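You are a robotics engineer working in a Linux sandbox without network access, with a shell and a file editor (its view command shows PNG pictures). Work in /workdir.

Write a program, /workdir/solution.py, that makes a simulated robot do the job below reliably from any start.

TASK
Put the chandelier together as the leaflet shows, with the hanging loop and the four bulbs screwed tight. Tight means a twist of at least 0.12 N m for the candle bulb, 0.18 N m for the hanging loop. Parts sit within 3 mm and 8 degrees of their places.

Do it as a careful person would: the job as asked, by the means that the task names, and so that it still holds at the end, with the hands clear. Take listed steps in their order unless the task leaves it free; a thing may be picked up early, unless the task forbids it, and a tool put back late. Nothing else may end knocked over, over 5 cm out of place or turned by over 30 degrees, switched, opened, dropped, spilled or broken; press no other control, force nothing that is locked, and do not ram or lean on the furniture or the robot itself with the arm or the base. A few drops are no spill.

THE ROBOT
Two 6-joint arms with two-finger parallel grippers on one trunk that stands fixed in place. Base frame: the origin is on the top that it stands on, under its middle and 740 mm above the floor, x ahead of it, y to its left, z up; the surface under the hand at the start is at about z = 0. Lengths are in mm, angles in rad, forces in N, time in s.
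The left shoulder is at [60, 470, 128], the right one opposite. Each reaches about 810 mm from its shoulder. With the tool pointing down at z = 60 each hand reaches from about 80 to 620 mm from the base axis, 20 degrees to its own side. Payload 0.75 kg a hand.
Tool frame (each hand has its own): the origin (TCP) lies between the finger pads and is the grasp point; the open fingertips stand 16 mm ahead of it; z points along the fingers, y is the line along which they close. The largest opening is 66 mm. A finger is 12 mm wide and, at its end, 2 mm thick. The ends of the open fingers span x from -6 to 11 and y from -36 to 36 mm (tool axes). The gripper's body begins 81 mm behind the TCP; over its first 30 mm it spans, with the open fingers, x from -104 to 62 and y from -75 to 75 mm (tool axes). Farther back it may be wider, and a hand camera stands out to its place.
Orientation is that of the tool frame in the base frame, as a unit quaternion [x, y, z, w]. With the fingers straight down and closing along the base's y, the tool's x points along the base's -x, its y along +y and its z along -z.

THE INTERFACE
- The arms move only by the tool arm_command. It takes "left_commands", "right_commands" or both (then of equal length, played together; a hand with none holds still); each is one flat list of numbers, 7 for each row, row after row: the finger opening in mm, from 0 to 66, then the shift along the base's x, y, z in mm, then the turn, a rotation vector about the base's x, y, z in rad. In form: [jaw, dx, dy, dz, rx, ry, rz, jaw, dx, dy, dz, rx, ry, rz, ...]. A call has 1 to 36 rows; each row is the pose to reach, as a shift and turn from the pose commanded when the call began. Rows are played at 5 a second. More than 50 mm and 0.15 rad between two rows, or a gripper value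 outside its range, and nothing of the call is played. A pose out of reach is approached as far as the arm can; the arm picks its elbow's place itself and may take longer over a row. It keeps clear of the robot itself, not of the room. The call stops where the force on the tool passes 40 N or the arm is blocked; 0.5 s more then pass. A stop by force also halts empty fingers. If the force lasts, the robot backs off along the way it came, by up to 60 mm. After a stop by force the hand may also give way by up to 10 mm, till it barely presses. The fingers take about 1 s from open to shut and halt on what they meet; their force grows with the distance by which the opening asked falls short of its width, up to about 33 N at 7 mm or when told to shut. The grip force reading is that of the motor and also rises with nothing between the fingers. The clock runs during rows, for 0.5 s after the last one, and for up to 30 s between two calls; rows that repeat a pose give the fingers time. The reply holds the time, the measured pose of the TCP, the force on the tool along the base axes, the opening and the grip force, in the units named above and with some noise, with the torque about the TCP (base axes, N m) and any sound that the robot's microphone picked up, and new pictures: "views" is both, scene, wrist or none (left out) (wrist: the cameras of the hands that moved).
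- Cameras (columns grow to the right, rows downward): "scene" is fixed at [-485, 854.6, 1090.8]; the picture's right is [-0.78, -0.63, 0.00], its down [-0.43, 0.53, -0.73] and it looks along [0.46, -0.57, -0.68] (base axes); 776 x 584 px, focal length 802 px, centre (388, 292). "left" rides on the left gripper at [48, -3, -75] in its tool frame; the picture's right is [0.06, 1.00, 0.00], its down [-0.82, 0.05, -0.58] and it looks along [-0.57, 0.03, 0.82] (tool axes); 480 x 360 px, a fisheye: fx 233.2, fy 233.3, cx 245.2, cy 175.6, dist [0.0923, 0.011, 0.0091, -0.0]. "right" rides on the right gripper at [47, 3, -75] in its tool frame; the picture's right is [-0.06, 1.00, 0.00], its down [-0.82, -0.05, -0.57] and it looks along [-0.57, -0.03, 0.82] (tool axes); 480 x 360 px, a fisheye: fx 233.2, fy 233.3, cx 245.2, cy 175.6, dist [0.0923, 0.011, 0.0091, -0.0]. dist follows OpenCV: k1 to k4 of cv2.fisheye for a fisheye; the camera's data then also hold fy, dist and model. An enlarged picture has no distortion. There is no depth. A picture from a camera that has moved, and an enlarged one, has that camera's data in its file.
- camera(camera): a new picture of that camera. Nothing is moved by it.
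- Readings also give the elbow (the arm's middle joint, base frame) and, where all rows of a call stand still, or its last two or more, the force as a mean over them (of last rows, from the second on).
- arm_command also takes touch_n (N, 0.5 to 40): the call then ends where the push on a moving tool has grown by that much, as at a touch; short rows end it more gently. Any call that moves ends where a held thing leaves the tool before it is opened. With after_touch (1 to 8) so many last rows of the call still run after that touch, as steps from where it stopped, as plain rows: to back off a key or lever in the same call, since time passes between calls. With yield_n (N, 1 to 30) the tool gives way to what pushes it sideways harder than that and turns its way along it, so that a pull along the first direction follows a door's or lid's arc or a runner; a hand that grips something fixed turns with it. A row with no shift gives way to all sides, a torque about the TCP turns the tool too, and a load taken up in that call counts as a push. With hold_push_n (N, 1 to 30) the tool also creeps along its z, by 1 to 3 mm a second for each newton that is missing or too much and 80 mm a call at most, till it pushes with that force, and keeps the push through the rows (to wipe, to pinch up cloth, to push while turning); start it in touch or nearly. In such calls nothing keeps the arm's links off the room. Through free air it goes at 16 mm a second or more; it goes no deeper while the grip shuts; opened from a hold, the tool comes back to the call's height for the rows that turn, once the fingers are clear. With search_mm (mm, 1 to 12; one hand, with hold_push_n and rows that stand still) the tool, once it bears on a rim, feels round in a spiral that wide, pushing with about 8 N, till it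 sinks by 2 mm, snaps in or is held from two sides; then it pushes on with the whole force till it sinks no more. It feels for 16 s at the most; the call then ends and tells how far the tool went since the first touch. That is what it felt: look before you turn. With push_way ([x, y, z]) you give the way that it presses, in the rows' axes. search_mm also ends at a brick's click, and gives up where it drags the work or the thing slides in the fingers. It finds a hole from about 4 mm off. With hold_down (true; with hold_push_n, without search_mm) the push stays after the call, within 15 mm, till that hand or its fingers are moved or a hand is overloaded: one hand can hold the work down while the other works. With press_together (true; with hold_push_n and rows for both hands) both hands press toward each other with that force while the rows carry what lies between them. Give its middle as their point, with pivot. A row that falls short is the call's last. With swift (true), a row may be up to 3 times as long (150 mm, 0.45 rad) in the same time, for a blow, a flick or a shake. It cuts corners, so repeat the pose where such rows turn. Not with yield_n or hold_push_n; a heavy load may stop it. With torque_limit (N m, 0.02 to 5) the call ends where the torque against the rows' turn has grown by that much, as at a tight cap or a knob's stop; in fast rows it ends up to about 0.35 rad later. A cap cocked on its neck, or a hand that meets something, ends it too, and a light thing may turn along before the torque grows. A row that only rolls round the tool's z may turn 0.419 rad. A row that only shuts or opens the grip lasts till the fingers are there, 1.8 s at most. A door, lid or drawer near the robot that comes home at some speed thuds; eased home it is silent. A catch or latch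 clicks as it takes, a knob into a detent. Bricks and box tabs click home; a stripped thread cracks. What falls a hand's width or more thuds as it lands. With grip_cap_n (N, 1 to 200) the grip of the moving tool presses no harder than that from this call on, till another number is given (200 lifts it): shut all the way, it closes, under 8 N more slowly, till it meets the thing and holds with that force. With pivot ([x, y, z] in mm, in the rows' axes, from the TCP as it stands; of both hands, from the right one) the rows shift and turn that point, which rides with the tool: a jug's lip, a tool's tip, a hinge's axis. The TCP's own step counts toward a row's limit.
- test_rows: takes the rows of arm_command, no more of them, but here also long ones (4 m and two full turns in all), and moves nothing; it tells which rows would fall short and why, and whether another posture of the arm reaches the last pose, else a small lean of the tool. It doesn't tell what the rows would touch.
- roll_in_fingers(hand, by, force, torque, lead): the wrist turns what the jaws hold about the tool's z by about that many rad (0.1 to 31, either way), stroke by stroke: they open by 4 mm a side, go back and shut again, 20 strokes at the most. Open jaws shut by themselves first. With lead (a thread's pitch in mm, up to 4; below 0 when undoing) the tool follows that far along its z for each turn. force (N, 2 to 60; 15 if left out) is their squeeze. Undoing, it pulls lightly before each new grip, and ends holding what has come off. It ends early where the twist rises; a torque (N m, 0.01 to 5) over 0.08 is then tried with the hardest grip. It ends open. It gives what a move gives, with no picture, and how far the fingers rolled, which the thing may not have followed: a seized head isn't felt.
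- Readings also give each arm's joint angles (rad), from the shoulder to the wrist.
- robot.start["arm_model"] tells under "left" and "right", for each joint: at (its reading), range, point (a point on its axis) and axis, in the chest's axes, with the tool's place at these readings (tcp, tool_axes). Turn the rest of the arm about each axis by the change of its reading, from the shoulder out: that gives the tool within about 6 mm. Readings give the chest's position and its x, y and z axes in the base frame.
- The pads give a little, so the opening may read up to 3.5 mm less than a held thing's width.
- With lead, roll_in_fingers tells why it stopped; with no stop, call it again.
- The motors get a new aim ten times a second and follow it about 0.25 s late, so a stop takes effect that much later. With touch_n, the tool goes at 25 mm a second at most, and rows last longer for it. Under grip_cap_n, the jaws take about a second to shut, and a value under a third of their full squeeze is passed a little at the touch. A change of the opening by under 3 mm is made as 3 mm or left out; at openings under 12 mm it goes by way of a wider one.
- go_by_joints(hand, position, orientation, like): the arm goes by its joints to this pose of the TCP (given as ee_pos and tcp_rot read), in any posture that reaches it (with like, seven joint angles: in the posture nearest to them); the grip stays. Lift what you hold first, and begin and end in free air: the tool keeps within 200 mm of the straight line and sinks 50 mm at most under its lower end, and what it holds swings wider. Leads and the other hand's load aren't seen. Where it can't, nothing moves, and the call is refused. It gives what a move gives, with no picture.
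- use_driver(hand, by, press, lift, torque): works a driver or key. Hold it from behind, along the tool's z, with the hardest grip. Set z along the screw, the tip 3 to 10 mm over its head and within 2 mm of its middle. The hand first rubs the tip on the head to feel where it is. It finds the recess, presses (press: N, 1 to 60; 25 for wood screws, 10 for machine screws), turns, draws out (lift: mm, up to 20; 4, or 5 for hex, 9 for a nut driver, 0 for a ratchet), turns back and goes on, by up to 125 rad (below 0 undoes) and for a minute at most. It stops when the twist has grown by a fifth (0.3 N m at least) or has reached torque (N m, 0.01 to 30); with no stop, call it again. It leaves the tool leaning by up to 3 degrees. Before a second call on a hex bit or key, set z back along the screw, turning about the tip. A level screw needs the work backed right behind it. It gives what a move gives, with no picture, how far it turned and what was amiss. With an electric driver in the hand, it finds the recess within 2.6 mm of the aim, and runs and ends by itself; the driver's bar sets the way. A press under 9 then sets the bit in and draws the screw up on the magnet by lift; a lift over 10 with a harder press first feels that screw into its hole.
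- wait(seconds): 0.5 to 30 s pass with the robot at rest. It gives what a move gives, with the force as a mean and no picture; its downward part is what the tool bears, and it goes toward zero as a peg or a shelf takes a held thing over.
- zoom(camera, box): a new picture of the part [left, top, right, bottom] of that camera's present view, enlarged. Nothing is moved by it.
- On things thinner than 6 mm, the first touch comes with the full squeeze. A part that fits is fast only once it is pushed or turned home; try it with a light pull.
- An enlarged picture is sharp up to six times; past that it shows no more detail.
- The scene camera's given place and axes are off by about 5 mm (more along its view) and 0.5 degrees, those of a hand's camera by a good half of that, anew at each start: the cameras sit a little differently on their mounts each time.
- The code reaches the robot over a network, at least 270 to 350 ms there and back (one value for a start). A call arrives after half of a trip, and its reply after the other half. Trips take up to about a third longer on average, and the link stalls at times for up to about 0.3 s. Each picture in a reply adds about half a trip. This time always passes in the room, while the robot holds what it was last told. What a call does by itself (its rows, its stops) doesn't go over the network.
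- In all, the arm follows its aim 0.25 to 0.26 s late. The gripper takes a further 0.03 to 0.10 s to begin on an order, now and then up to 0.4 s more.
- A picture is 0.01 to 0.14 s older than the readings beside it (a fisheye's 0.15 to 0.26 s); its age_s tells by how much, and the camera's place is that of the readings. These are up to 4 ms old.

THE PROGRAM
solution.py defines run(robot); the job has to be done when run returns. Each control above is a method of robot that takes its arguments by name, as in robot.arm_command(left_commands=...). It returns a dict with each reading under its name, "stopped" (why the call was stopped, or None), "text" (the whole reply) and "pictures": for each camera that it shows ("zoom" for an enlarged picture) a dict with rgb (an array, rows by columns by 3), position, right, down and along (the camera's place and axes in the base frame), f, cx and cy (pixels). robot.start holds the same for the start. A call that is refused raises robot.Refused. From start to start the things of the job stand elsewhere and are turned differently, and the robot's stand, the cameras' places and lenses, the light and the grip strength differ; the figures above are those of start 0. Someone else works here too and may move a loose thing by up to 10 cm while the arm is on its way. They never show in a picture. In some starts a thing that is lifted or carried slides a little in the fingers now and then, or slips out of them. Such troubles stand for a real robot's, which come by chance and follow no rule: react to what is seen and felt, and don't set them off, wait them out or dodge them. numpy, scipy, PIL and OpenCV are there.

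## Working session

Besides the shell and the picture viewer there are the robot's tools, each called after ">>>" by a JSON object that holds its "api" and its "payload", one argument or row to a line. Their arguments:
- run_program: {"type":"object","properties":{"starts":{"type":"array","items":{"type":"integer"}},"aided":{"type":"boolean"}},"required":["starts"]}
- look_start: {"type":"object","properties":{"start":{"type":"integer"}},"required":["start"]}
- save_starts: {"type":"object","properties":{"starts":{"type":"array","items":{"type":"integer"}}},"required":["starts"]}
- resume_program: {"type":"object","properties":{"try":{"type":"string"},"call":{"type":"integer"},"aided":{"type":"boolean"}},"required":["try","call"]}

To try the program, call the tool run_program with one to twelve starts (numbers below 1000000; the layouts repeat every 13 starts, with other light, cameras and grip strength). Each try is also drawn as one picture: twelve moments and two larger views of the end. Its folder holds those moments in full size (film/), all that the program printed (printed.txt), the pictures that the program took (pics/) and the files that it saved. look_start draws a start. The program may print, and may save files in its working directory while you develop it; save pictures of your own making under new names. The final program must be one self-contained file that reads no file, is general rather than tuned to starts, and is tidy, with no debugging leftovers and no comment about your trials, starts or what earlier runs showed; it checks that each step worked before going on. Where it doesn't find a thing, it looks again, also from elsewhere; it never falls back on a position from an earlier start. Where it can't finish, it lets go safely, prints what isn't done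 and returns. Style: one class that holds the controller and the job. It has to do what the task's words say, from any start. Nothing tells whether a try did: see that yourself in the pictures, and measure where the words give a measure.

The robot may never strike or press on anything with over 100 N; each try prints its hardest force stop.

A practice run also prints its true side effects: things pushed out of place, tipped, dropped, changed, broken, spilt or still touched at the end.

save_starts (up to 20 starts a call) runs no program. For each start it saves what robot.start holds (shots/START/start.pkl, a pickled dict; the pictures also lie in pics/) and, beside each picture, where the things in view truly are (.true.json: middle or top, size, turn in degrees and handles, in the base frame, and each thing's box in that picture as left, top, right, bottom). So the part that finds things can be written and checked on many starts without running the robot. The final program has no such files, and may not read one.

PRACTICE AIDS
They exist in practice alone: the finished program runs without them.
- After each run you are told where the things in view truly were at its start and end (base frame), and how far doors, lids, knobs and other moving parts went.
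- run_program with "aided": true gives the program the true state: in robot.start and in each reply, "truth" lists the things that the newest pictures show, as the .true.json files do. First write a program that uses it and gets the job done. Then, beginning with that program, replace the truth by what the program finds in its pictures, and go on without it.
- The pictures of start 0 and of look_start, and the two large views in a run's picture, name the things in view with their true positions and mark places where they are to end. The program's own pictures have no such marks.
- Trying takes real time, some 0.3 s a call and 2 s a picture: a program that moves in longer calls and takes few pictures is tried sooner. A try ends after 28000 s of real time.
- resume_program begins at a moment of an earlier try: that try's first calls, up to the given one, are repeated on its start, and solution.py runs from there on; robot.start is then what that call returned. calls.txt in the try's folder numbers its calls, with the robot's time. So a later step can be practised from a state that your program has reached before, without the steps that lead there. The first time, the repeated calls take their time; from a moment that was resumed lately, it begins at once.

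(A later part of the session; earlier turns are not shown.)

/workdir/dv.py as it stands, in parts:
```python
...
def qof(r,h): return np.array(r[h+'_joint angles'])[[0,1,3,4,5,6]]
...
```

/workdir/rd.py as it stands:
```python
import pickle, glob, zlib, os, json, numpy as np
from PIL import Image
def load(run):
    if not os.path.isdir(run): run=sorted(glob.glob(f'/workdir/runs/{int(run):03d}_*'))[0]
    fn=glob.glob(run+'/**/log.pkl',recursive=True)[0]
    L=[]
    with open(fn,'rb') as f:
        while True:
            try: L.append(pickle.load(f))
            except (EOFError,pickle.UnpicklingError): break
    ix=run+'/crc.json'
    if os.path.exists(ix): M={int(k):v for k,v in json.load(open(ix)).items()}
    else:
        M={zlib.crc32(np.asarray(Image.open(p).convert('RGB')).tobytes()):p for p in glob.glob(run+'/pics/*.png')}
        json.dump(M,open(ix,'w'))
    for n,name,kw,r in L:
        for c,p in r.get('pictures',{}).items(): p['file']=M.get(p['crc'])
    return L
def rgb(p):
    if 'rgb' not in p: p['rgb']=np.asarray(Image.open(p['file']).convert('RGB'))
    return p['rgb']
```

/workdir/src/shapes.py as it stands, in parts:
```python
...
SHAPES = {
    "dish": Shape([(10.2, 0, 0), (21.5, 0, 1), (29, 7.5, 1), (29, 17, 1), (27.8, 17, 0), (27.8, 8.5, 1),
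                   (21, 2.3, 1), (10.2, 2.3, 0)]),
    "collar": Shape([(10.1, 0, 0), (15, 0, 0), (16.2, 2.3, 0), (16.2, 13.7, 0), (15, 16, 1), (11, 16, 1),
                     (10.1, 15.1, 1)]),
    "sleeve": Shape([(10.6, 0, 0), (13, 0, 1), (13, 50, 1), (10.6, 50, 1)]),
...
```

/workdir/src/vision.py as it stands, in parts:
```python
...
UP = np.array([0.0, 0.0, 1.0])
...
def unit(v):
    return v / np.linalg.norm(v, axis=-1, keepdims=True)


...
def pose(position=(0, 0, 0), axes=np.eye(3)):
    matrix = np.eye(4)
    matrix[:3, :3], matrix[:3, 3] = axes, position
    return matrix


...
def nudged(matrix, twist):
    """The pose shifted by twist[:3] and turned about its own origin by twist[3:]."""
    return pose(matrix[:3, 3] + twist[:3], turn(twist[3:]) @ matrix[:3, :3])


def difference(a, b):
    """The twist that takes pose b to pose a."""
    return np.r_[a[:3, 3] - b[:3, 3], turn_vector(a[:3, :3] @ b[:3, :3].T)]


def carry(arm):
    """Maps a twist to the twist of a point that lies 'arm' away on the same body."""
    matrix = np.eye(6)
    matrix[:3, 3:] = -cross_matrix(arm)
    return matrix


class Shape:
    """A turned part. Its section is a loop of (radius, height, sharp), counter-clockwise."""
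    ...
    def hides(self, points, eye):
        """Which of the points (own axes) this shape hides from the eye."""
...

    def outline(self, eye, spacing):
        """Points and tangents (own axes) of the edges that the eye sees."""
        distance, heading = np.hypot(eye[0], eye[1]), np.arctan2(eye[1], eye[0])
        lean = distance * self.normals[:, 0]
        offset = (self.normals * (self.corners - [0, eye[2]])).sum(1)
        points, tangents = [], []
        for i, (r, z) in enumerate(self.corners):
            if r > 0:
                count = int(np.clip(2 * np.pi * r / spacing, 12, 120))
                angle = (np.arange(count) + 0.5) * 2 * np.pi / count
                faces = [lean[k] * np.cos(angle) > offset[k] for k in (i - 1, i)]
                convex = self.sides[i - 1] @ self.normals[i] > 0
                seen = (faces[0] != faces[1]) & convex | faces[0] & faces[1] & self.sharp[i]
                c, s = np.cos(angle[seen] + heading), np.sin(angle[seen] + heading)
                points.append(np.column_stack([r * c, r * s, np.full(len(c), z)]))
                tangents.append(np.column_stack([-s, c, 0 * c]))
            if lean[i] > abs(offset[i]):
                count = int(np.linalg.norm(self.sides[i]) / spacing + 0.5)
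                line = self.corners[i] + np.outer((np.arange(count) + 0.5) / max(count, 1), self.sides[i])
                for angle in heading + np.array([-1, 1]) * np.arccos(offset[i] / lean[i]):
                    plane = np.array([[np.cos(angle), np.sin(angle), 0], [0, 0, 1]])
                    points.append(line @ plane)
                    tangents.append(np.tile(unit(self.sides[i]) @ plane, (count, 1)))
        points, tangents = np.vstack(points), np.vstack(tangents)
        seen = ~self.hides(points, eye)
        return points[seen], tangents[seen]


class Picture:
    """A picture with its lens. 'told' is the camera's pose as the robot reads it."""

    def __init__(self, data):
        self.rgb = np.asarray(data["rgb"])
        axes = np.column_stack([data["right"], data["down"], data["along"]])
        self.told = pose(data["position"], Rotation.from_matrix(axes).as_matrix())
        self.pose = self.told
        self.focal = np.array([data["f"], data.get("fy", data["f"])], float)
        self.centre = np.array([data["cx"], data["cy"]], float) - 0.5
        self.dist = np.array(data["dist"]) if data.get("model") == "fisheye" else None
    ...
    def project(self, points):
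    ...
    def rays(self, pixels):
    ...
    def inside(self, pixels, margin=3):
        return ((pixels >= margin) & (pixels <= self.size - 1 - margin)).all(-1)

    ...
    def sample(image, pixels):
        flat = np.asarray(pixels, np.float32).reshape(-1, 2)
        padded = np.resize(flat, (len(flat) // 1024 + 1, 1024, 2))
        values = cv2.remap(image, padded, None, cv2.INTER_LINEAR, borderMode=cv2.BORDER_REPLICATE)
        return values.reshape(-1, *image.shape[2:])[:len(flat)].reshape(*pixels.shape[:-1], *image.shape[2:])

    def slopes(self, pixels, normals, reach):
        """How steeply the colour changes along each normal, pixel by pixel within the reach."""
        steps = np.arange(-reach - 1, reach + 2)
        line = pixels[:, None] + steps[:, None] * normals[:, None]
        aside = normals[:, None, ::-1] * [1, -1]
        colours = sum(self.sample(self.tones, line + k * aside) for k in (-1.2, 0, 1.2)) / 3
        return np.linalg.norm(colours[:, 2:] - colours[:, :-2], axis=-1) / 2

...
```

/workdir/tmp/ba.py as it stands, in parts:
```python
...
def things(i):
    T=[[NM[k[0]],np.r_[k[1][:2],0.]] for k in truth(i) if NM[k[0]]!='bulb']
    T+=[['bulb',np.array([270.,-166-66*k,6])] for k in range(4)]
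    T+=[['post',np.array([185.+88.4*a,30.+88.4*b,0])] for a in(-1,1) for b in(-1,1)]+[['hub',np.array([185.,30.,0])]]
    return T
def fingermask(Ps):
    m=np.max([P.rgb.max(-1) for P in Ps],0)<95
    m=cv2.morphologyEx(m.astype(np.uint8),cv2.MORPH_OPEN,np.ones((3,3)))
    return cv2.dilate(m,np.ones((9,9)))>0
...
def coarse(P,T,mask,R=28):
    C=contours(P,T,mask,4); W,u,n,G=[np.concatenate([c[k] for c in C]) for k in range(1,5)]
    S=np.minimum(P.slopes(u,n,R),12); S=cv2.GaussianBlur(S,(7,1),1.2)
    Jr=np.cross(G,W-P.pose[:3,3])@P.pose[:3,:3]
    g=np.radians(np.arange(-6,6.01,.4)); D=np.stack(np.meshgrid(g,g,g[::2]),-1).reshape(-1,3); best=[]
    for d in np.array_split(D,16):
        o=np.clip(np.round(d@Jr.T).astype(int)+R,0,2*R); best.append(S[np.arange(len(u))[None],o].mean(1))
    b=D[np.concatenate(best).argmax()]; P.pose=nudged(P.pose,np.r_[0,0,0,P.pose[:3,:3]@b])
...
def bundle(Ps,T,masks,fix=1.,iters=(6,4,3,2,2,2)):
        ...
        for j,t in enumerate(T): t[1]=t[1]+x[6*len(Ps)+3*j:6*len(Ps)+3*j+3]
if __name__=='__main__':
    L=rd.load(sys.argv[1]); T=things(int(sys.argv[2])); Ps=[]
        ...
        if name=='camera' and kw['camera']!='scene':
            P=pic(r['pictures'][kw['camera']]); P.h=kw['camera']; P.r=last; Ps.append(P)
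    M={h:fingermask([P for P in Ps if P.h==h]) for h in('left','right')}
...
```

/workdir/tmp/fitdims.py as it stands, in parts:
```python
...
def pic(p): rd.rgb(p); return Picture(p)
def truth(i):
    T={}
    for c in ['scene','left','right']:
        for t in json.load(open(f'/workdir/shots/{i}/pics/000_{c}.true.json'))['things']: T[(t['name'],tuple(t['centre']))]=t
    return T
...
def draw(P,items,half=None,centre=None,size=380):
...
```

View /workdir/tmp/a.png

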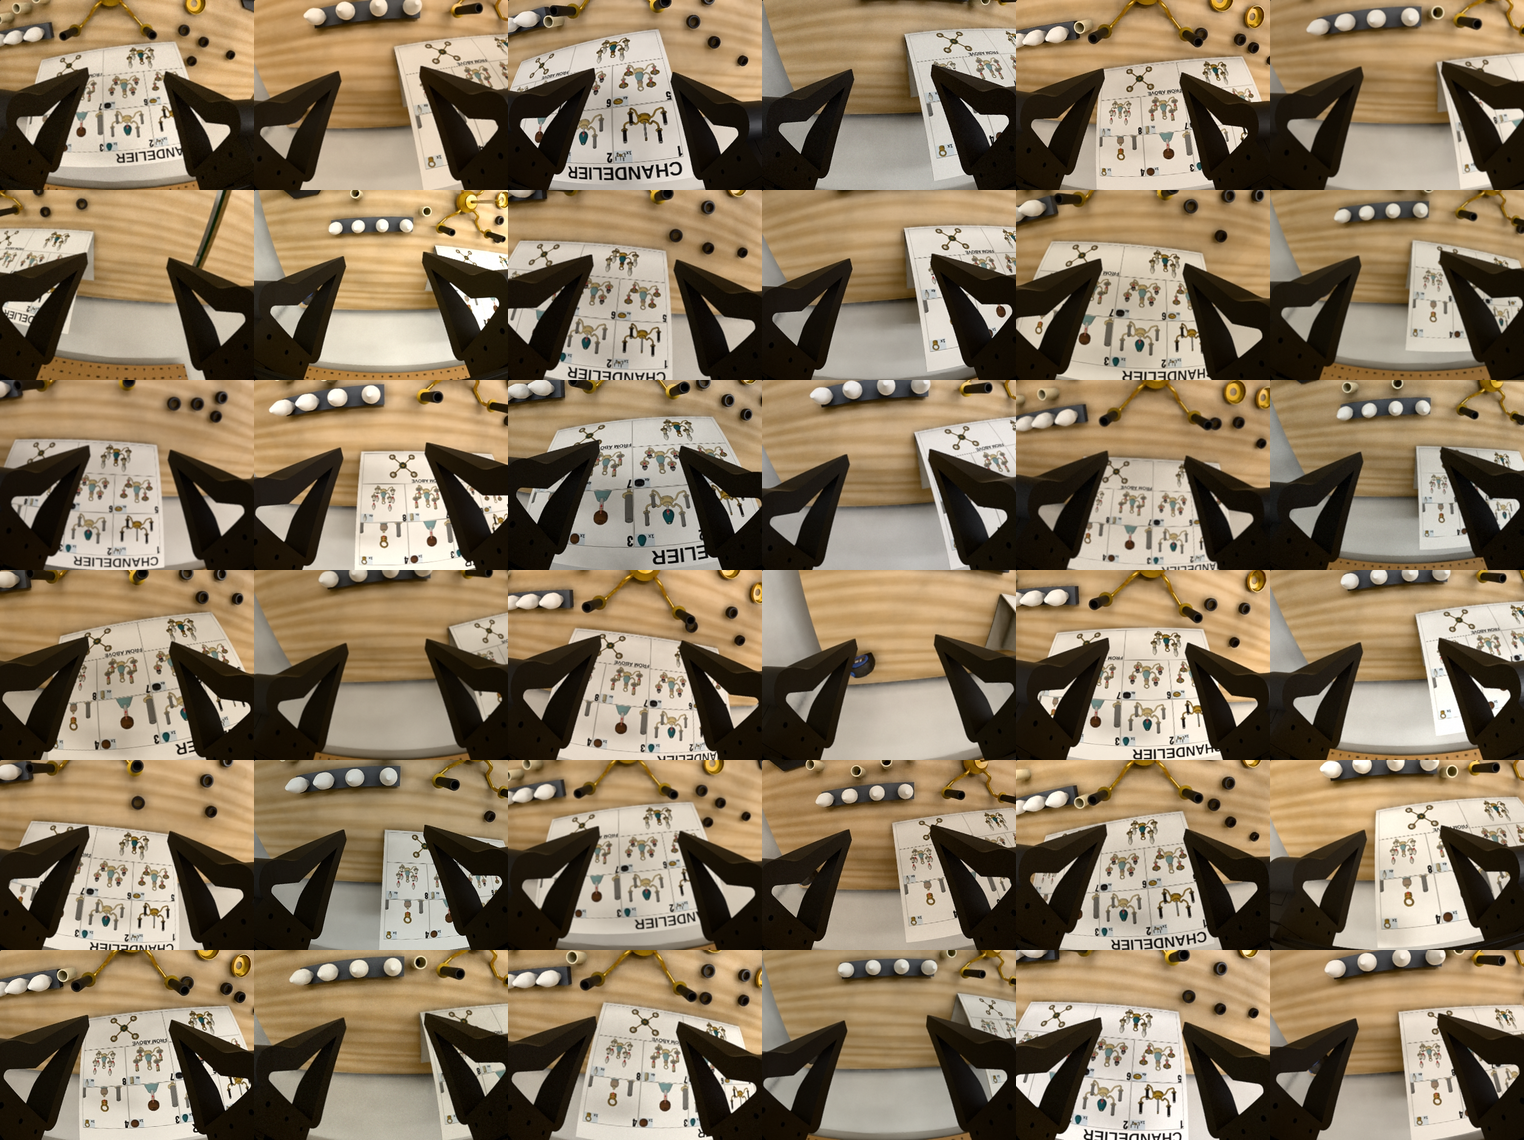

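```bash
cd /workdir; python3 -c "import matplotlib; print(matplotlib.__version__)"; python3 -c "import sklearn"; cat > tmp/col.py <<'EOF'
import sys; sys.path.insert(0,'/workdir/tmp')
from ba import *
def feats(rgb):
    L=np.log(cv2.GaussianBlur(rgb.astype(np.float32),(0,0),.8)+12)
    return np.stack([L[...,0]-L[...,1],L[...,1]-L[...,2],L[...,1]],-1)
def label(P,T):
    H,W=P.rgb.shape[:2]; lab=np.full((H,W),-1); e=P.pose[:3,3]
    for j in np.argsort([-np.linalg.norm(p+[0,0,SHAPES[k].top/2]-e) for k,p in T]):
        k,p=T[j]; sh=SHAPES[k]; a=np.linspace(0,2*np.pi,16)
        if (p-e)@P.pose[:3,2]<20: continue
        u=P.project(p+np.array([[sh.radius*np.cos(x),sh.radius*np.sin(x),z] for x in a for z in(sh.bottom,sh.top)]))
        lo=np.maximum(u.min(0),0).astype(int); hi=np.minimum(u.max(0)+1,P.size).astype(int)
        if (hi<=lo).any(): continue
        g=np.stack(np.meshgrid(np.arange(lo[0],hi[0]),np.arange(lo[1],hi[1])),-1).reshape(-1,2)
        m=sh.hides(e+P.rays(g)*3000-p,e-p); lab[g[m,1],g[m,0]]=j
    return lab
KIND=['wood','dish','collar','sleeve','vase','bead','bulb','post','hub']
def collect(P,T,mask,src):
    F=feats(P.rgb); lab=label(P,T); H,W=lab.shape; g=np.stack(np.meshgrid(np.arange(W),np.arange(H)),-1)
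    r=P.rays(g); X=P.pose[:3,3]+r*(-P.pose[2,3]/np.minimum(r[...,2:],-1e-3))
    tb=(X[...,0]>0)&(X[...,0]<320)&(np.abs(X[...,1])<370)&(cv2.dilate((lab>=0).astype(np.uint8),np.ones((5,5)))==0)
    if mask is not None: tb&=~mask
    tb&=(F[...,1]>.12)&(F[...,1]<.7)&(F[...,2]>4.1)
    if tb.sum()<500: return []
    ref=np.median(F[tb],0); out=[(0,src,(F[tb]-ref)[np.random.randint(tb.sum(),size=300)],ref)]
    for j,(k,p) in enumerate(T):
        m=cv2.erode((lab==j).astype(np.uint8),np.ones((3,3)))>0
        if mask is not None: m&=~mask
        if m.sum()>20:
            f=F[m]-ref
            if k not in('collar','post') and (f[:,2]<-1.0).mean()>.3: continue
            out.append((KIND.index(k),src,f[np.random.randint(len(f),size=60)],ref))
    return out
if __name__=='__main__':
    D=[]
    for i in range(53):
        s=pickle.load(open(f'/workdir/shots/{i}/start.pkl','rb')); P=Picture(s['pictures']['scene']); T=things(i)
        coarse(P,T,None,14); bundle([P],[[k,p.copy()] for k,p in T],[None],.1,(3,2)); 
        if np.mean([f[1] for f in P.fit])>.3: D+=collect(P,T,None,0)
    print(len(D))
    L=rd.load(4); T=things(9); Ps=[pic(r['pictures'][kw['camera']]) for n,name,kw,r in L if name=='camera' and kw['camera']!='scene']
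    _,B=pickle.load(open('/workdir/tmp/ba4.pkl','rb')); M={h:fingermask([P for P,b in zip(Ps,B) if b[0]==h]) for h in('left','right')}
    for P,b in zip(Ps,B): P.pose=b[3]; D+=collect(P,T,M[b[0]],1)
    pickle.dump(D,open('/workdir/tmp/col.pkl','wb'))
    col=[(150,150,150),(255,160,0),(255,255,255),(0,255,0),(0,200,255),(255,0,0),(255,0,255),(100,100,255),(255,255,0)]
    im=np.zeros((1000,1500,3),np.uint8)
    for s in(0,1):
      for k in[7,2,8,1,0,3,4,5,6]:
        f=np.vstack([d[2] for d in D if d[0]==k and d[1]==s]); f=f[np.random.randint(len(f),size=3000)]
        print(s,KIND[k],np.percentile(f,[10,50,90],axis=0).T.round(2).tolist())
        for c,(x,y) in enumerate([(f[:,0]*400+300,350-f[:,1]*180),(f[:,1]*180+150,120-f[:,2]*170),(f[:,0]*400+300,120-f[:,2]*170)]):
            im[np.clip(y,0,499).astype(int)+500*s,np.clip(x,0,499).astype(int)+500*c]=col[k]
    print('ref',np.percentile([d[3] for d in D if d[0]==0],[0,10,50,90,100],axis=0).round(2))
    Image.fromarray(im).save('/workdir/tmp/a.png')
EOF
time python3 tmp/col.py
```

```text
1015
0 post [[-0.03, 0.06, 0.15], [-0.14, 0.23, 0.81], [-1.66, -1.46, -0.63]]
0 collar [[-0.09, 0.07, 0.17], [-0.26, -0.03, 0.27], [-2.11, -1.56, -0.93]]
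0 hub [[0.02, 0.12, 0.19], [0.14, 1.16, 1.58], [-0.65, -0.41, 0.14]]
0 dish [[0.03, 0.15, 0.23], [0.32, 1.16, 1.53], [-0.82, -0.52, 0.06]]
0 wood [[-0.02, 0.0, 0.03], [-0.04, 0.0, 0.07], [-0.24, -0.0, 0.13]]
0 sleeve [[-0.11, -0.08, -0.02], [-0.13, -0.06, 0.15], [-0.77, -0.1, 0.19]]
0 vase [[-1.08, -0.8, -0.23], [-0.39, -0.34, -0.09], [-0.83, -0.48, -0.27]]
0 bead [[0.01, 0.22, 0.28], [-0.22, 0.33, 0.72], [-1.17, -0.83, -0.59]]
0 bulb [[-0.16, -0.14, -0.11], [-0.28, -0.25, -0.2], [-0.16, 0.27, 0.42]]
1 post [[-0.01, 0.08, 0.15], [-0.06, 0.35, 1.1], [-1.72, -1.44, -0.45]]
1 collar [[-0.06, 0.08, 0.16], [-0.23, 0.01, 0.41], [-1.86, -1.48, -0.97]]
1 hub [[0.04, 0.12, 0.21], [0.31, 1.39, 1.64], [-0.63, -0.41, 0.02]]
1 dish [[0.01, 0.11, 0.22], [0.26, 0.96, 1.5], [-0.85, -0.35, 0.22]]
1 wood [[-0.02, 0.0, 0.03], [-0.05, 0.0, 0.08], [-0.22, -0.0, 0.13]]
1 sleeve [[-0.1, -0.06, 0.03], [-0.11, -0.02, 0.4], [-0.85, -0.11, 0.22]]
1 vase [[-0.92, -0.54, -0.19], [-0.37, -0.2, 0.08], [-0.83, -0.54, -0.16]]
1 bead [[0.09, 0.2, 0.26], [-0.05, 0.33, 0.78], [-0.97, -0.7, -0.39]]
1 bulb [[-0.16, -0.14, -0.11], [-0.29, -0.24, -0.19], [-0.03, 0.26, 0.4]]
ref [[0.09 0.27 4.85]
 [0.16 0.29 4.95]
 [0.18 0.32 5.07]
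 [0.22 0.36 5.15]
 [0.3  0.41 5.2 ]]Traceback (most recent call last):
  File "<string>", line 1, in <module>
    import matplotlib; print(matplotlib.__version__)
    ^^^^^^^^^^^^^^^^^
ModuleNotFoundError: No module named 'matplotlib'
Traceback (most recent call last):
  File "<string>", line 1, in <module>
    import sklearn
ModuleNotFoundError: No module named 'sklearn'

real	0m19.872s
user	0m30.637s
sys	0m0.846s
```

View /workdir/tmp/a.png

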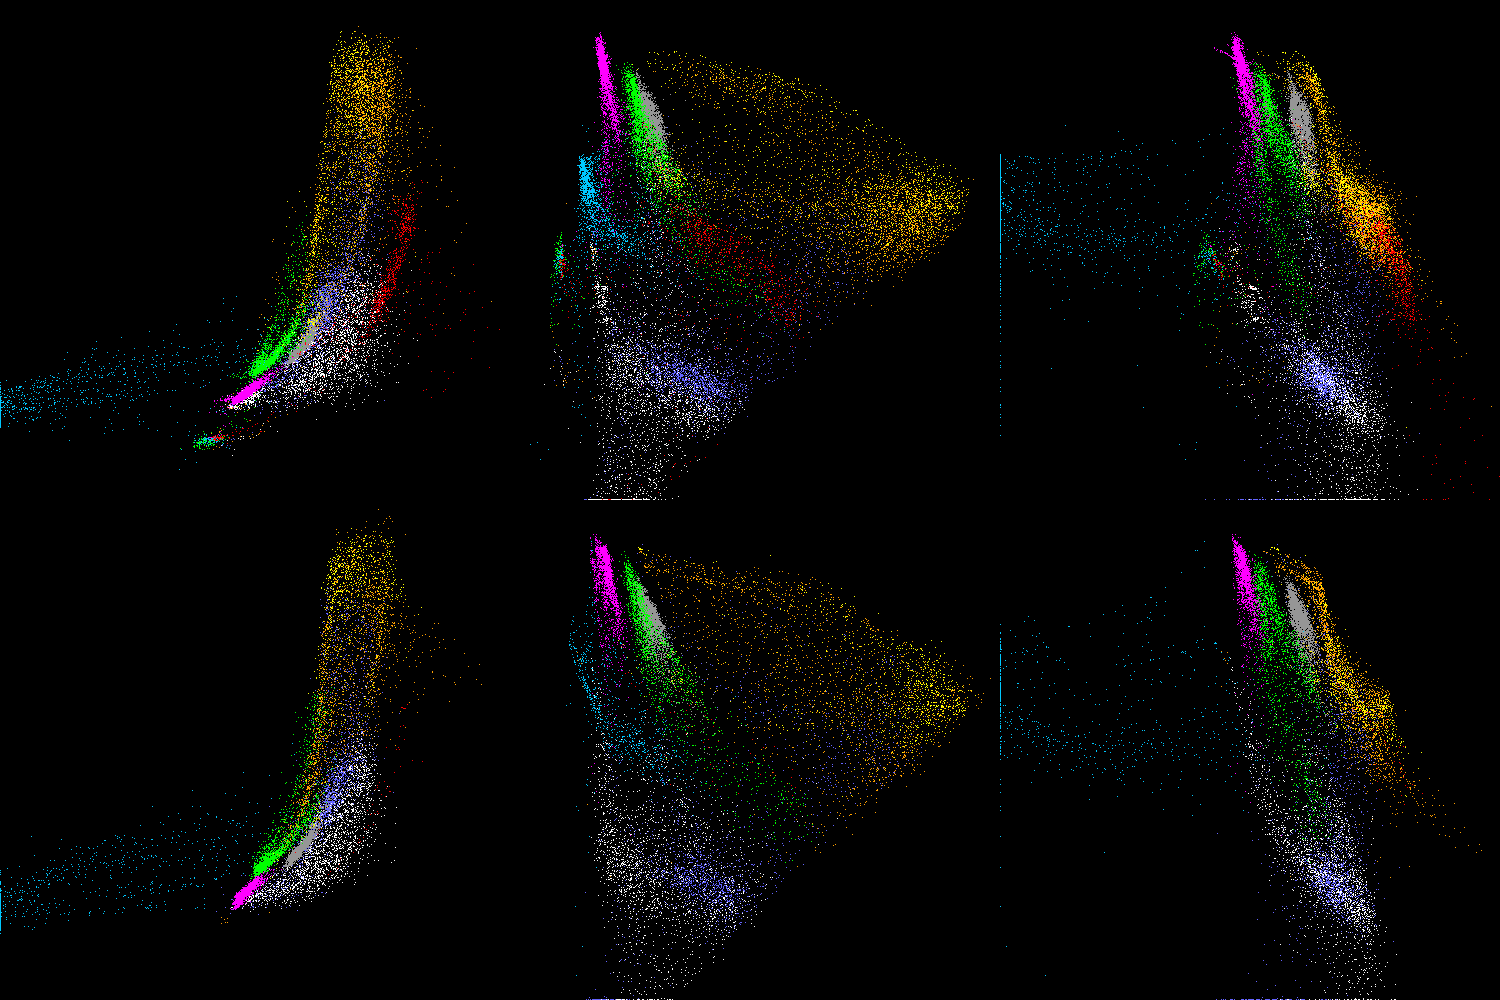

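```bash
cd /workdir; python3 - <<'EOF'
s=open('src/vision.py').read()
a=s.index('    def outline('); b=s.index('class Picture')
s=s[:a]+'''    def outline(self, eye, spacing):
        """The edges that the eye sees (own axes): points, outward normals square to the
        line of sight, and whether the edge parts this shape from its background."""
        distance, heading = np.hypot(eye[0], eye[1]), np.arctan2(eye[1], eye[0])
        lean = distance * self.normals[:, 0]
        offset = (self.normals * (self.corners - [0, eye[2]])).sum(1)
        rows = []
        for i, (r, z) in enumerate(self.corners):
            if r > 0:
                count = int(np.clip(2 * np.pi * r / spacing, 12, 120))
                angle = (np.arange(count) + 0.5) * 2 * np.pi / count
                faces = [lean[k] * np.cos(angle) > offset[k] for k in (i - 1, i)]
                convex = self.sides[i - 1] @ self.normals[i] > 0
                angle = angle[(faces[0] != faces[1]) & convex | faces[0] & faces[1] & self.sharp[i]]
                rest = np.r_[r, z, self.normals[i - 1] + self.normals[i], 0, 1, 0]
                rows.append(np.column_stack([angle, np.tile(rest, (len(angle), 1))]))
            if lean[i] > abs(offset[i]):
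                count = int(np.linalg.norm(self.sides[i]) / spacing + 0.5)
                rest = np.r_[self.normals[i], self.sides[i, 0], 0, self.sides[i, 1]]
                rows += [np.r_[sign * np.arccos(offset[i] / lean[i]),
                               self.corners[i] + (k + 0.5) / count * self.sides[i], rest][None]
                         for k in range(count) for sign in (-1, 1)]
        angle, r, z, out_r, out_z, way_r, way_around, way_z = np.vstack(rows).T[..., None]
        radial = np.hstack([np.cos(angle + heading), np.sin(angle + heading), 0 * angle])
        points = r * radial + z * UP
        normals = unit(np.cross(points - eye, way_r * radial + way_around * np.cross(UP, radial) + way_z * UP))
        normals *= np.where((normals * (out_r * radial + out_z * UP)).sum(1, keepdims=True) < 0, -1, 1)
        seen = ~self.hides(points, eye)
        points, normals = points[seen], normals[seen]
        return points, normals, ~self.hides(eye + 3 * (points + 0.6 * normals - eye), eye)


def above(value, limit, width):
    """A soft threshold that goes from 0 to 1 within 'width' on either side of the limit."""
    return np.clip(0.5 + (value - limit) / (2 * width), 0, 1)


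'''+s[b:]
a=s.index('    def slopes(')
s=s[:a]+'''    def sort_colours(self, wood=None):
        """Makes a map of each material from the colours, taken relative to the table's wood."""
        logs = np.log(cv2.GaussianBlur(self.rgb.astype(np.float32), (0, 0), 0.9) + 12)
        colour = np.dstack([logs[..., 0] - logs[..., 1], logs[..., 1] - logs[..., 2], logs[..., 1]])
        grid = np.stack(np.meshgrid(np.arange(2, self.size[0], 6), np.arange(2, self.size[1], 6)), -1).reshape(-1, 2)
        ground = self.ground(grid)
        on_table = (ground[:, 0] > -40) & (ground[:, 0] < 400) & (np.abs(ground[:, 1]) < 520)
        samples = colour[grid[on_table, 1], grid[on_table, 0]]
        self.wood, widths = (np.array([0.19, 0.33, 5.0]), (0.12, 0.07, 0.04)) if wood is None else (wood, (0.06, 0.04))
        for width in widths:
            alike = (np.abs(samples - self.wood) < [width, 2 * width, 0.7]).all(1)
            if alike.sum() > 60:
                self.wood = np.median(samples[alike], axis=0)
        red, yellow, light = np.moveaxis(colour - self.wood.astype(np.float32), -1, 0)
        pure_red, pure_yellow = red + 0.11 * light, yellow + 0.35 * light
        lit, pale = above(light, -1.15, 0.2), above(-pure_red, 0.04, 0.02) * above(red, -0.24, 0.04)
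        self.materials = {
            "black": above(-light, 0.95, 0.3) * above(-yellow, -0.8, 0.2),
            "brass": above(pure_yellow, 0.3, 0.18) * lit * above(-(red - 0.06 * yellow), -0.17, 0.04),
            "cream": pale * lit * above(pure_yellow, -0.15, 0.05),
            "white": pale * above(light, -0.5, 0.2) * above(-pure_yellow, 0.09, 0.04),
            "teal": above(-red, 0.17, 0.08) * above(yellow - 0.3 * red, -0.36, 0.06) * above(-light, -0.05, 0.15),
            "brown": above(pure_red - 0.04 * yellow, 0.07, 0.03) * above(light, -1.45, 0.2) * above(-pure_yellow, -0.65, 0.2),
        }

    def ground(self, pixels, height=0.0):
        """Where the rays of these pixels meet a level plane."""
        rays = self.rays(pixels)
        return self.pose[:3, 3] + rays * (height - self.pose[2, 3]) / np.minimum(rays[..., 2:], -1e-3)

    def lines(self, image, pixels, normals, reach):
        """The image along each normal, pixel by pixel, smoothed across it."""
        line = pixels[:, None] + np.arange(-reach, reach + 1)[:, None] * normals[:, None]
        aside = normals[:, None, ::-1] * [1.2, -1.2]
        return sum(self.sample(image, line + k * aside) for k in (-1, 0, 1)) / 3

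    def evidence(self, material, pixels, normals, outer, reach):
        """Along each normal: how steeply the colour changes, and how much that looks like the edge."""
        colours = self.lines(self.tones, pixels, normals, reach + 1)
        slope = np.linalg.norm(colours[:, 2:] - colours[:, :-2], axis=-1) / 2
        share = self.lines(self.materials[material], pixels, normals, reach + 3)
        within = np.maximum(share[:, 1:-5], share[:, 2:-4])
        beyond = (share[:, 5:-1] + share[:, 6:]) / 2
        likeness = np.where(outer[:, None], 0.15 + 0.85 * np.clip(within - beyond, 0, 1),
                            0.15 + 0.35 * np.maximum(within, beyond))
        return slope, likeness * slope / (slope + 4)
'''
open('src/vision.py','w').write(s)
s=open('src/shapes.py').read()
a=s.index('    "post"')
s=s[:a]+'''    "post": Shape([(0, 40.5, 0), (9.5, 40.5, 1), (9.5, 111, 0), (8.5, 112, 0), (7.2, 112, 0), (6.2, 111, 1),
                   (6.2, 97, 0), (0, 97, 0)]),
    "flange": Shape([(0, 37.5, 0), (16, 37.5, 1), (16, 40.5, 1), (0, 40.5, 0)]),
    "hub": Shape([(0, 0, 0), (27, 0, 0), (33.3, 9, 1), (33.3, 24.3, 1), (19, 34.5, 0), (20, 34.5, 1), (20, 40.5, 1),
                  (0, 40.5, 0)]),
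    "rod": Shape([(0, 40.5, 0), (5, 40.5, 0), (5, 137, 0), (0, 137, 0)]),
    "tip": Shape([(0, 137, 0), (5, 137, 1), (5, 148.1, 1), (3.9, 149.6, 1), (0, 149.6, 0)]),
}
MATERIAL = dict(dish="brass", collar="black", sleeve="cream", vase="teal", bead="brown", bulb="white", post="black",
                flange="brass", hub="brass", rod=None, tip="brass", loop="brass")
'''
open('src/shapes.py','w').write(s)
EOF
cat > tmp/ba2.py <<'EOF'
import sys; sys.path.insert(0,'/workdir'); sys.path.insert(0,'/workdir/src'); sys.path.insert(0,'/workdir/tmp')
import rd, json, pickle
from shapes import *
from PIL import Image
from fitdims import truth, draw, pic
import dv
np.set_printoptions(suppress=True,linewidth=170,precision=2)
NM={'drip dish':'dish','candle collar':'collar','candle sleeve':'sleeve','center vase':'vase','neck bead':'bead','candle bulb':'bulb'}
FR=('post','flange','hub','rod','tip')
def things(i):
    T=[[NM[k[0]],np.r_[k[1][:2],0.]] for k in truth(i) if NM[k[0]]!='bulb']
    T+=[['bulb',np.array([270.,-166-66*k,6])] for k in range(4)]
    T+=[[k,np.array([185+88.39*a,30+88.39*b,0])] for k in('post','flange') for a in(-1,1) for b in(-1,1)]+[[k,np.array([185.,30,0])] for k in('hub','rod','tip')]
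    return T
def fingermask(Ps):
    m=np.max([P.rgb.max(-1) for P in Ps],0)<95
    m=cv2.morphologyEx(m.astype(np.uint8),cv2.MORPH_OPEN,np.ones((3,3)))
    return cv2.dilate(m,np.ones((9,9)))>0
def contours(P,T,mask,px=2.5):
    e=P.pose[:3,3]; out=[]
    for j,(k,p) in enumerate(T):
        sh=SHAPES[k]; c=p+[0,0,(sh.top+sh.bottom)/2]
        if MATERIAL[k] is None or (c-e)@P.pose[:3,2]<20 or not P.inside(P.project(c),-80): continue
        W,N,o=sh.outline(e-p,px*np.linalg.norm(c-e)/P.focal[0]); W=W+p
        u=P.project(W); ok=P.inside(u,4)
        if mask is not None: ok[ok]=~mask[u[ok,1].astype(int),u[ok,0].astype(int)]
        for j2,(k2,p2) in enumerate(T):
            if j2!=j and np.linalg.norm(p2-p)<200 and ok.any(): ok[ok]=~SHAPES[k2].hides(W[ok]-p2,e-p2)
        W,N,o,u=W[ok],N[ok],o[ok],u[ok]
        if o.sum()<8: continue
        D=np.stack([(P.project(W+.05*a)-u)/.05 for a in np.eye(3)],2)
        n=np.einsum('nij,nj->ni',np.linalg.pinv(D.transpose(0,2,1)),N); g=1/np.linalg.norm(n,axis=1,keepdims=True)
        out.append((j,W,u,n*g,N*g,o))
    return out
def coarse(P,T,mask,R=30,span=6):
    C=contours(P,T,mask,3); S=np.vstack([P.evidence(MATERIAL[T[c[0]][0]],c[2],c[3],c[5],R)[1][c[5]] for c in C]); W,G=[np.concatenate([c[k][c[5]] for c in C]) for k in (1,4)]
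    S=cv2.GaussianBlur(S.astype(np.float32),(9,1),1.5)
    Jr=np.cross(G,W-P.pose[:3,3])@P.pose[:3,:3]
    g=np.radians(np.arange(-span,span+.01,.5)); D=np.stack(np.meshgrid(g,g,g[::2]),-1).reshape(-1,3); best=[]
    for d in np.array_split(D,16):
        o=np.clip(np.round(d@Jr.T).astype(int)+R,0,2*R); best.append(S[np.arange(len(W))[None],o].mean(1))
    b=D[np.concatenate(best).argmax()]; P.pose=nudged(P.pose,np.r_[0,0,0,P.pose[:3,:3]@b])
def system(P,T,mask,reach):
    out=[]
    for j,W,u,n,G,outer in contours(P,T,mask):
        R=int(reach*1.42)+4; sl,ev=P.evidence(MATERIAL[T[j][0]],u,n,outer,R); ar=np.arange(len(u))
        g=np.arange(-reach,reach+.1,.5 if reach<4 else 1); D=np.stack(np.meshgrid(g,g),-1).reshape(-1,2); x=D@n.T+R; i=x.astype(int); f=x-i
        sc=(ev[ar,i]*(1-f)+ev[ar,i+1]*f).mean(1); b=D[(sc*(1-.15*(D**2).sum(1)/reach**2)).argmax()]; o0=n@b
        bf,he,af=sl[:,:-2],sl[:,1:-1],sl[:,2:]; off=np.arange(-R+1,R)+np.clip(.5*(af-bf)/np.maximum(2*he-bf-af,1e-6),-.5,.5)
        s=np.where((he>bf)&(he>=af),ev[:,1:-1],0)*np.exp(-.5*((off-o0[:,None])/1.2)**2); k=s.argmax(1); o=off[ar,k]; q=s[ar,k]
        w=np.clip((q-.08)/.4,0,1)*np.where(outer,1,.4); c=W.mean(0); J=np.c_[G,np.cross(W-c,G)]; w0=w.copy(); v=unit(c-P.pose[:3,3]); px=np.linalg.norm(c-P.pose[:3,3])/P.focal[0]
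        r=o-o0
        for _ in range(3):
            w=w0/(1+(r/.7)**2); r=o-n@np.linalg.solve((n.T*w)@n+.1*np.eye(2),(n.T*w)@o+.1*b)
        w=w/.5**2; H=(J.T*w)@J; g=(J.T*w)@o
        sig=px*.15+.05
        Sg=np.zeros((6,6)); Sg[:3,:3]=sig**2*np.eye(3)+(40*sig)**2*np.outer(v,v); Sg[3:,3:]=np.eye(3)*.03**2
        K=np.linalg.inv(np.eye(6)+H@Sg); out.append((j,c,K@H,K@g,np.mean(((np.abs(r)<1)&(q>.3))[outer]),len(u),np.hypot(*b)))
    return out
def bundle(Ps,T,masks,fix=1.,iters=(3,2,2,2)):
    T0=[p.copy() for k,p in T]
    for reach in iters:
        n=6*len(Ps)+3*len(T); M=[]
        for i,P in enumerate(Ps):
            P.fit=[]
            for j,c,h,gg,fr,N,sh in system(P,T,masks[i],reach):
                P.fit.append((T[j][0],round(fr,2),N,sh))
                if fr<.35: continue
                A=np.zeros((6,n)); A[:,6*i:6*i+6]=-carry(c-P.pose[:3,3]); A[:3,6*len(Ps)+3*j:6*len(Ps)+3*j+3]=np.eye(3)
                M.append((A,h,gg,np.linalg.solve(h+1e-6*np.eye(6),gg)))
        x=np.zeros(n)
        for it in range(4):
            H=np.zeros((n,n)); g=np.zeros(n)
            for A,h,gg,z in M:
                e=z-A@x; w=1/(1+e@h@e/(9*4**(3-it))); H+=w*A.T@h@A; g+=w*A.T@gg
            for i,P in enumerate(Ps):
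                w=1/np.r_[[10]*3,[.07]*3]**2; s=slice(6*i,6*i+6); H[s,s]+=np.diag(w); g[s]-=w*difference(P.pose,P.told)
            for j,(k,p) in enumerate(T):
                w=1/np.array([.3*fix,.3*fix,.05] if k not in FR+('bulb',) else [.1,.1,2*fix])**2; s=slice(6*len(Ps)+3*j,6*len(Ps)+3*j+3); H[s,s]+=np.diag(w); g[s]-=w*(p-T0[j])
            x=np.linalg.solve(H,g)
        C=np.linalg.inv(H)
        for i,P in enumerate(Ps): P.pose=nudged(P.pose,x[6*i:6*i+6]); P.cov=C[6*i:6*i+6,6*i:6*i+6]
        for j,t in enumerate(T): t[1]=t[1]+x[6*len(Ps)+3*j:6*len(Ps)+3*j+3]
if __name__=='__main__':
    L=rd.load(sys.argv[1]); T=things(int(sys.argv[2])); Ps=[]
    for n,name,kw,r in L:
        if name in('arm_command','start'): last=r
        if name=='camera' and kw['camera']!='scene':
            P=pic(r['pictures'][kw['camera']]); P.h=kw['camera']; P.r=last; Ps.append(P); P.sort_colours()
    M={h:fingermask([P for P in Ps if P.h==h]) for h in('left','right')}
    for P in Ps:
        coarse(P,T,M[P.h]); bundle([P],[[k,p.copy()] for k,p in T],[M[P.h]],.1,(9,6,3))
    bundle(Ps,T,[M[P.h] for P in Ps])
    for h in M:
      for P in Ps:
        if P.h==h: d=difference(P.pose,P.told); print(P.h[0],dv.qof(P.r,P.h),d[:3].round(1),np.degrees(d[3:]),'sd',np.sqrt(np.diag(P.cov))[:3].max().round(1),np.degrees(np.sqrt(np.diag(P.cov))[3:]).max().round(2),np.mean([f[1] for f in P.fit]).round(2),np.mean([f[3] for f in P.fit]).round(1))
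    print([(k,round(p[2],2)) for k,p in T[-15:]])
    pickle.dump((L[0][3],[(P.h,P.r,P.told,P.pose,P.cov) for P in Ps]),open(f'/workdir/tmp/ba{sys.argv[1]}.pkl','wb'))
    col=dict(black=(0,0,255),brass=(255,200,0),cream=(0,255,0),white=(255,255,255),teal=(0,255,255),brown=(255,0,0))
    out=[draw(P,[c[2] for c in contours(P,T,M[P.h],5)],size=500)[62:438] for P in Ps[3:30:9]]
    out+=[cv2.resize(np.clip(sum(P.materials[k][...,None]*c for k,c in col.items()),0,255).astype(np.uint8),(500,376)) for P in Ps[3:30:9]]
    Image.fromarray(np.vstack([np.hstack(out[i:i+3]) for i in range(0,6,3)])).save('/workdir/tmp/a.png')
EOF
time python3 tmp/ba2.py 4 9;  python3 tmp/kfit.py 4
```

```text
l [ 0.79 -0.15  1.75  0.01  1.54  0.79] [ 5.1 -7.1 -2.7] [0.02 0.21 4.79] sd 1.2 0.25 0.75 0.1
l [ 0.85 -0.32  2.2   0.02  1.27 -0.19] [-3.9 -8.2 -1.8] [ 0.2  -0.16  4.99] sd 0.4 0.1 0.85 0.3
l [ 1.08 -0.14  2.04  0.02  1.25  0.03] [-3.2 -7.8 -2.3] [ 0.15 -0.    4.91] sd 0.4 0.09 0.65 0.2
l [ 1.27 -0.55  2.31 -0.11  0.88  0.27] [-2.6 -8.5  0.8] [-0.98  2.23  4.25] sd 0.5 0.12 0.67 0.2
l [ 1.27 -0.1   1.8  -0.01  0.93  0.05] [-4.2 -7.8  0.2] [-0.73  2.21  4.36] sd 0.4 0.1 0.76 0.3
l [ 1.19  0.31  1.34  0.05  0.99 -0.05] [-3.8 -8.4  0.7] [-0.48  2.35  4.43] sd 0.7 0.13 0.78 0.1
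l [ 1.22  0.12  1.45  0.02  1.59 -0.  ] [-4.4 -7.5 -3.1] [ 0.16 -0.08  4.85] sd 0.5 0.11 0.77 0.1
l [ 0.88 -0.47  2.09  0.01  1.51  0.87] [ 3.1 -6.8 -2.8] [-0.1  -0.14  4.75] sd 1.2 0.25 0.78 0.0
l [ 0.89 -0.47  2.1  -0.02  1.51  1.94] [ 5.6 -1.7 -3.5] [ 0.04 -0.24  4.73] sd 1.6 0.33 0.69 0.2
l [ 0.96 -0.27  2.07 -0.03  1.35  2.71] [ 5.4  4.9 -2.3] [-0.37 -0.02  4.84] sd 0.8 0.19 0.64 0.1
l [ 0.81 -0.43  2.43  0.38  0.75  2.33] [ 7.   4.  -4.1] [-0.84  2.36  4.31] sd 0.6 0.17 0.62 0.1
l [ 1.01 -0.47  2.37  0.32  0.85  2.44] [ 7.   2.5 -3.9] [-0.35  2.37  4.31] sd 0.4 0.1 0.71 0.1
l [1.11 0.31 1.32 0.22 1.07 2.64] [ 7.6  2.3 -4.5] [-0.35  2.6   4.22] sd 0.4 0.1 0.73 0.3
l [ 0.96 -0.28  1.95 -0.02  1.49  2.53] [ 6.   4.9 -2. ] [-0.52  0.01  4.76] sd 2.4 0.5 0.51 0.2
l [ 0.94 -0.29  1.95  0.    1.47  0.94] [ 3.4 -7.3 -2.8] [-0.03 -0.07  4.8 ] sd 1.0 0.22 0.79 0.1
r [ 0.84 -0.2   1.75 -0.01  1.59  0.83] [-6.8  9.2  0.1] [-0.53 -3.53 -1.23] sd 1.7 0.35 0.82 0.1
r [ 1.13 -0.3   2.01  0.    1.43  0.09] [-7.3  5.2  1.5] [ 0.28 -3.24 -0.7 ] sd 0.7 0.16 0.74 0.3
r [ 1.22 -0.07  1.79  0.01  1.43 -0.17] [-9.4  4.6  1.7] [ 0.52 -3.5  -0.77] sd 0.6 0.13 0.63 0.3
r [ 1.32 -0.41  2.16  0.06  0.87 -0.11] [-8.8  2.   1.2] [ 1.26 -2.23 -0.29] sd 0.6 0.14 0.54 0.2
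r [ 1.32  0.07  1.61  0.06  0.95 -0.11] [-11.9   2.2   0.6] [ 1.25 -2.33 -0.62] sd 0.6 0.11 0.6 0.1
r [ 0.87 -0.46  2.03  0.01  1.56 -0.18] [-8.6  4.3  2. ] [-0.66 -3.85 -1.28] sd 0.9 0.18 0.67 0.4
r [ 0.87 -0.46  2.03  0.01  1.56 -0.18] [-8.5  4.4  2.1] [-0.69 -3.84 -1.28] sd 0.9 0.18 0.67 0.3
r [ 1.19  0.58  0.93  0.03  1.13 -0.04] [-13.6   5.6   0.3] [ 0.65 -2.48 -1.23] sd 1.1 0.17 0.58 0.3
r [1.3  0.58 0.75 0.   1.81 0.08] [-14.3   7.1   0. ] [ 0.67 -3.4  -1.91] sd 0.5 0.12 0.58 0.1
r [ 1.12  0.01  1.6  -0.01  1.55  1.1 ] [-7.4 10.8 -0.3] [ 0.35 -3.18 -1.02] sd 0.6 0.15 0.81 0.1
r [ 1.04 -0.12  1.74 -0.01  1.56  2.6 ] [0.6 8.6 3.9] [ 0.68 -3.33 -0.96] sd 1.0 0.2 0.8 0.2
r [ 1.03 -0.3   2.    0.35  1.1   2.32] [-0.9  6.3  3.5] [ 0.25 -2.14 -1.11] sd 1.0 0.21 0.75 0.1
r [ 0.79 -0.52  2.08 -0.01  1.6   2.18] [3.1 6.8 3. ] [-0.25 -3.18 -1.19] sd 2.5 0.55 0.84 0.0
r [1.15 0.61 0.83 0.24 1.29 2.62] [-5.6  7.9  3.3] [ 0.81 -2.25 -1.56] sd 0.5 0.11 0.66 0.2
r [ 1.05 -0.13  1.75 -0.01  1.55  2.09] [-1.6 10.7  1.9] [ 0.42 -3.28 -0.93] sd 1.1 0.22 0.85 0.2
[('bulb', np.float64(5.66)), ('bulb', np.float64(5.56)), ('bulb', np.float64(5.33)), ('bulb', np.float64(4.67)), ('post', np.float64(0.94)), ('post', np.float64(2.35)), ('post', np.float64(0.59)), ('post', np.float64(0.57)), ('flange', np.float64(1.48)), ('flange', np.float64(1.28)), ('flange', np.float64(1.57)), ('flange', np.float64(1.54)), ('hub', np.float64(0.71)), ('rod', np.float64(0.0)), ('tip', np.float64(1.08))]
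fk err [0.48 0.72 0.54]
left om rms [1.03 0.57 0.51] [0.12 0.2  0.06] 
      [-0.08  0.09 -0.05  0.18 -0.15  4.6  -4.29 -2.74  2.45 -0.19  0.11 -0.13]
left omg rms [1.01 0.57 0.52] [0.12 0.2  0.06] 
      [-0.08  0.08 -0.02  0.18 -0.17  4.61 -4.29 -2.72  2.28 -0.2   0.11 -0.13  0.    0.   -0.    0.04 -0.12 -0.  ]
left omgb rms [0.87 0.55 0.5 ] [0.11 0.18 0.06] 
      [-0.08 -0.32  0.26  0.26 -0.25  4.59 -4.39 -2.75  2.63 -0.21  0.12 -0.14  0.    0.02 -0.02 -0.01 -0.05 -0.    0.53  0.05  0.71  0.22  0.01  0.  ]
left omgs rms [0.98 0.57 0.53] [0.12 0.2  0.05] 
      [-0.06 -0.13  0.2   0.17 -0.23  4.62 -4.26 -2.69  1.98 -0.18  0.11 -0.13  0.    0.05 -0.06 -0.57  0.05  0.   -0.06 -0.28  0.02 -0.24  0.12 -0.03]
left omgf rms [0.97 0.57 0.53] [0.13 0.2  0.06] 
      [-0.07  0.07 -0.02  0.18 -0.17  4.62 -4.29 -2.7   2.34 -0.19  0.11 -0.13  0.    0.   -0.    0.05 -0.1  -0.    0.02  0.01 -0.01 -0.01  0.    0.02]
left omgbsf rms [0.84 0.55 0.48] [0.12 0.17 0.04] 
      [-0.08 -0.29  0.36  0.24 -0.33  4.58 -4.38 -2.71  2.52 -0.2   0.12 -0.14  0.    0.01 -0.02 -0.55 -0.03 -0.    0.49 -0.24  1.04  0.2   0.01  0.    0.02  0.01 -0.04 -0.21
  0.01 -0.04  0.01  0.    0.   -0.01 -0.01  0.01]
fk err [0.82 0.66 0.66]
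right om rms [3.22 0.83 0.55] [0.16 0.62 0.15] 
      [ 1.53  0.15 -0.1  -2.37 -1.79  2.54  3.28  4.17 -2.77  0.33  0.15  0.08]
right omg rms [2.78 0.96 0.48] [0.13 0.54 0.15] 
      [ 1.58 -0.34 -1.64 -2.38 -1.75  2.63  2.72  4.17 -2.07  0.37  0.29  0.04  0.    0.06  0.45  1.18 -0.77 -0.  ]
right omgb rms [0.72 0.42 0.26] [0.08 0.16 0.1 ] 
      [ 1.02 -0.14 -0.35 -2.76 -1.88  2.13  2.9   3.41 -5.11  0.18  0.26  0.04  0.    0.03  0.06 -0.47 -0.25 -0.   -5.76  1.72 -2.65 -0.11 -0.1   0.02]
right omgs rms [2.6  1.13 0.53] [0.13 0.52 0.17] 
      [ 1.62 -0.2  -1.41 -2.4  -1.71  2.68  2.71  4.3  -1.47  0.39  0.28  0.04  0.    0.03  0.34  2.31  0.28 -0.   -0.22  0.43  0.33  0.63  0.5   0.07]
right omgf rms [2.63 1.04 0.55] [0.15 0.52 0.14] 
      [ 1.59 -0.32 -1.17 -2.4  -1.79  2.64  2.8   4.22 -1.83  0.38  0.29  0.05  0.    0.05  0.32  1.24 -0.4  -0.   -0.03  0.06 -0.01  0.06 -0.09  0.02]
right omgbsf rms [0.77 0.38 0.26] [0.08 0.16 0.08] 
      [ 0.96 -0.16 -0.3  -2.74 -1.88  2.08  2.85  3.25 -5.37  0.16  0.27  0.04  0.    0.01  0.07 -0.47 -0.31 -0.   -5.61  2.17 -2.99 -0.14 -0.13  0.02  0.23  0.23  0.04  0.1
 -0.03 -0.04 -0.01 -0.06  0.06 -0.   -0.03  0.  ]
real	0m12.689s
user	0m16.313s
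sys	0m0.228s
```

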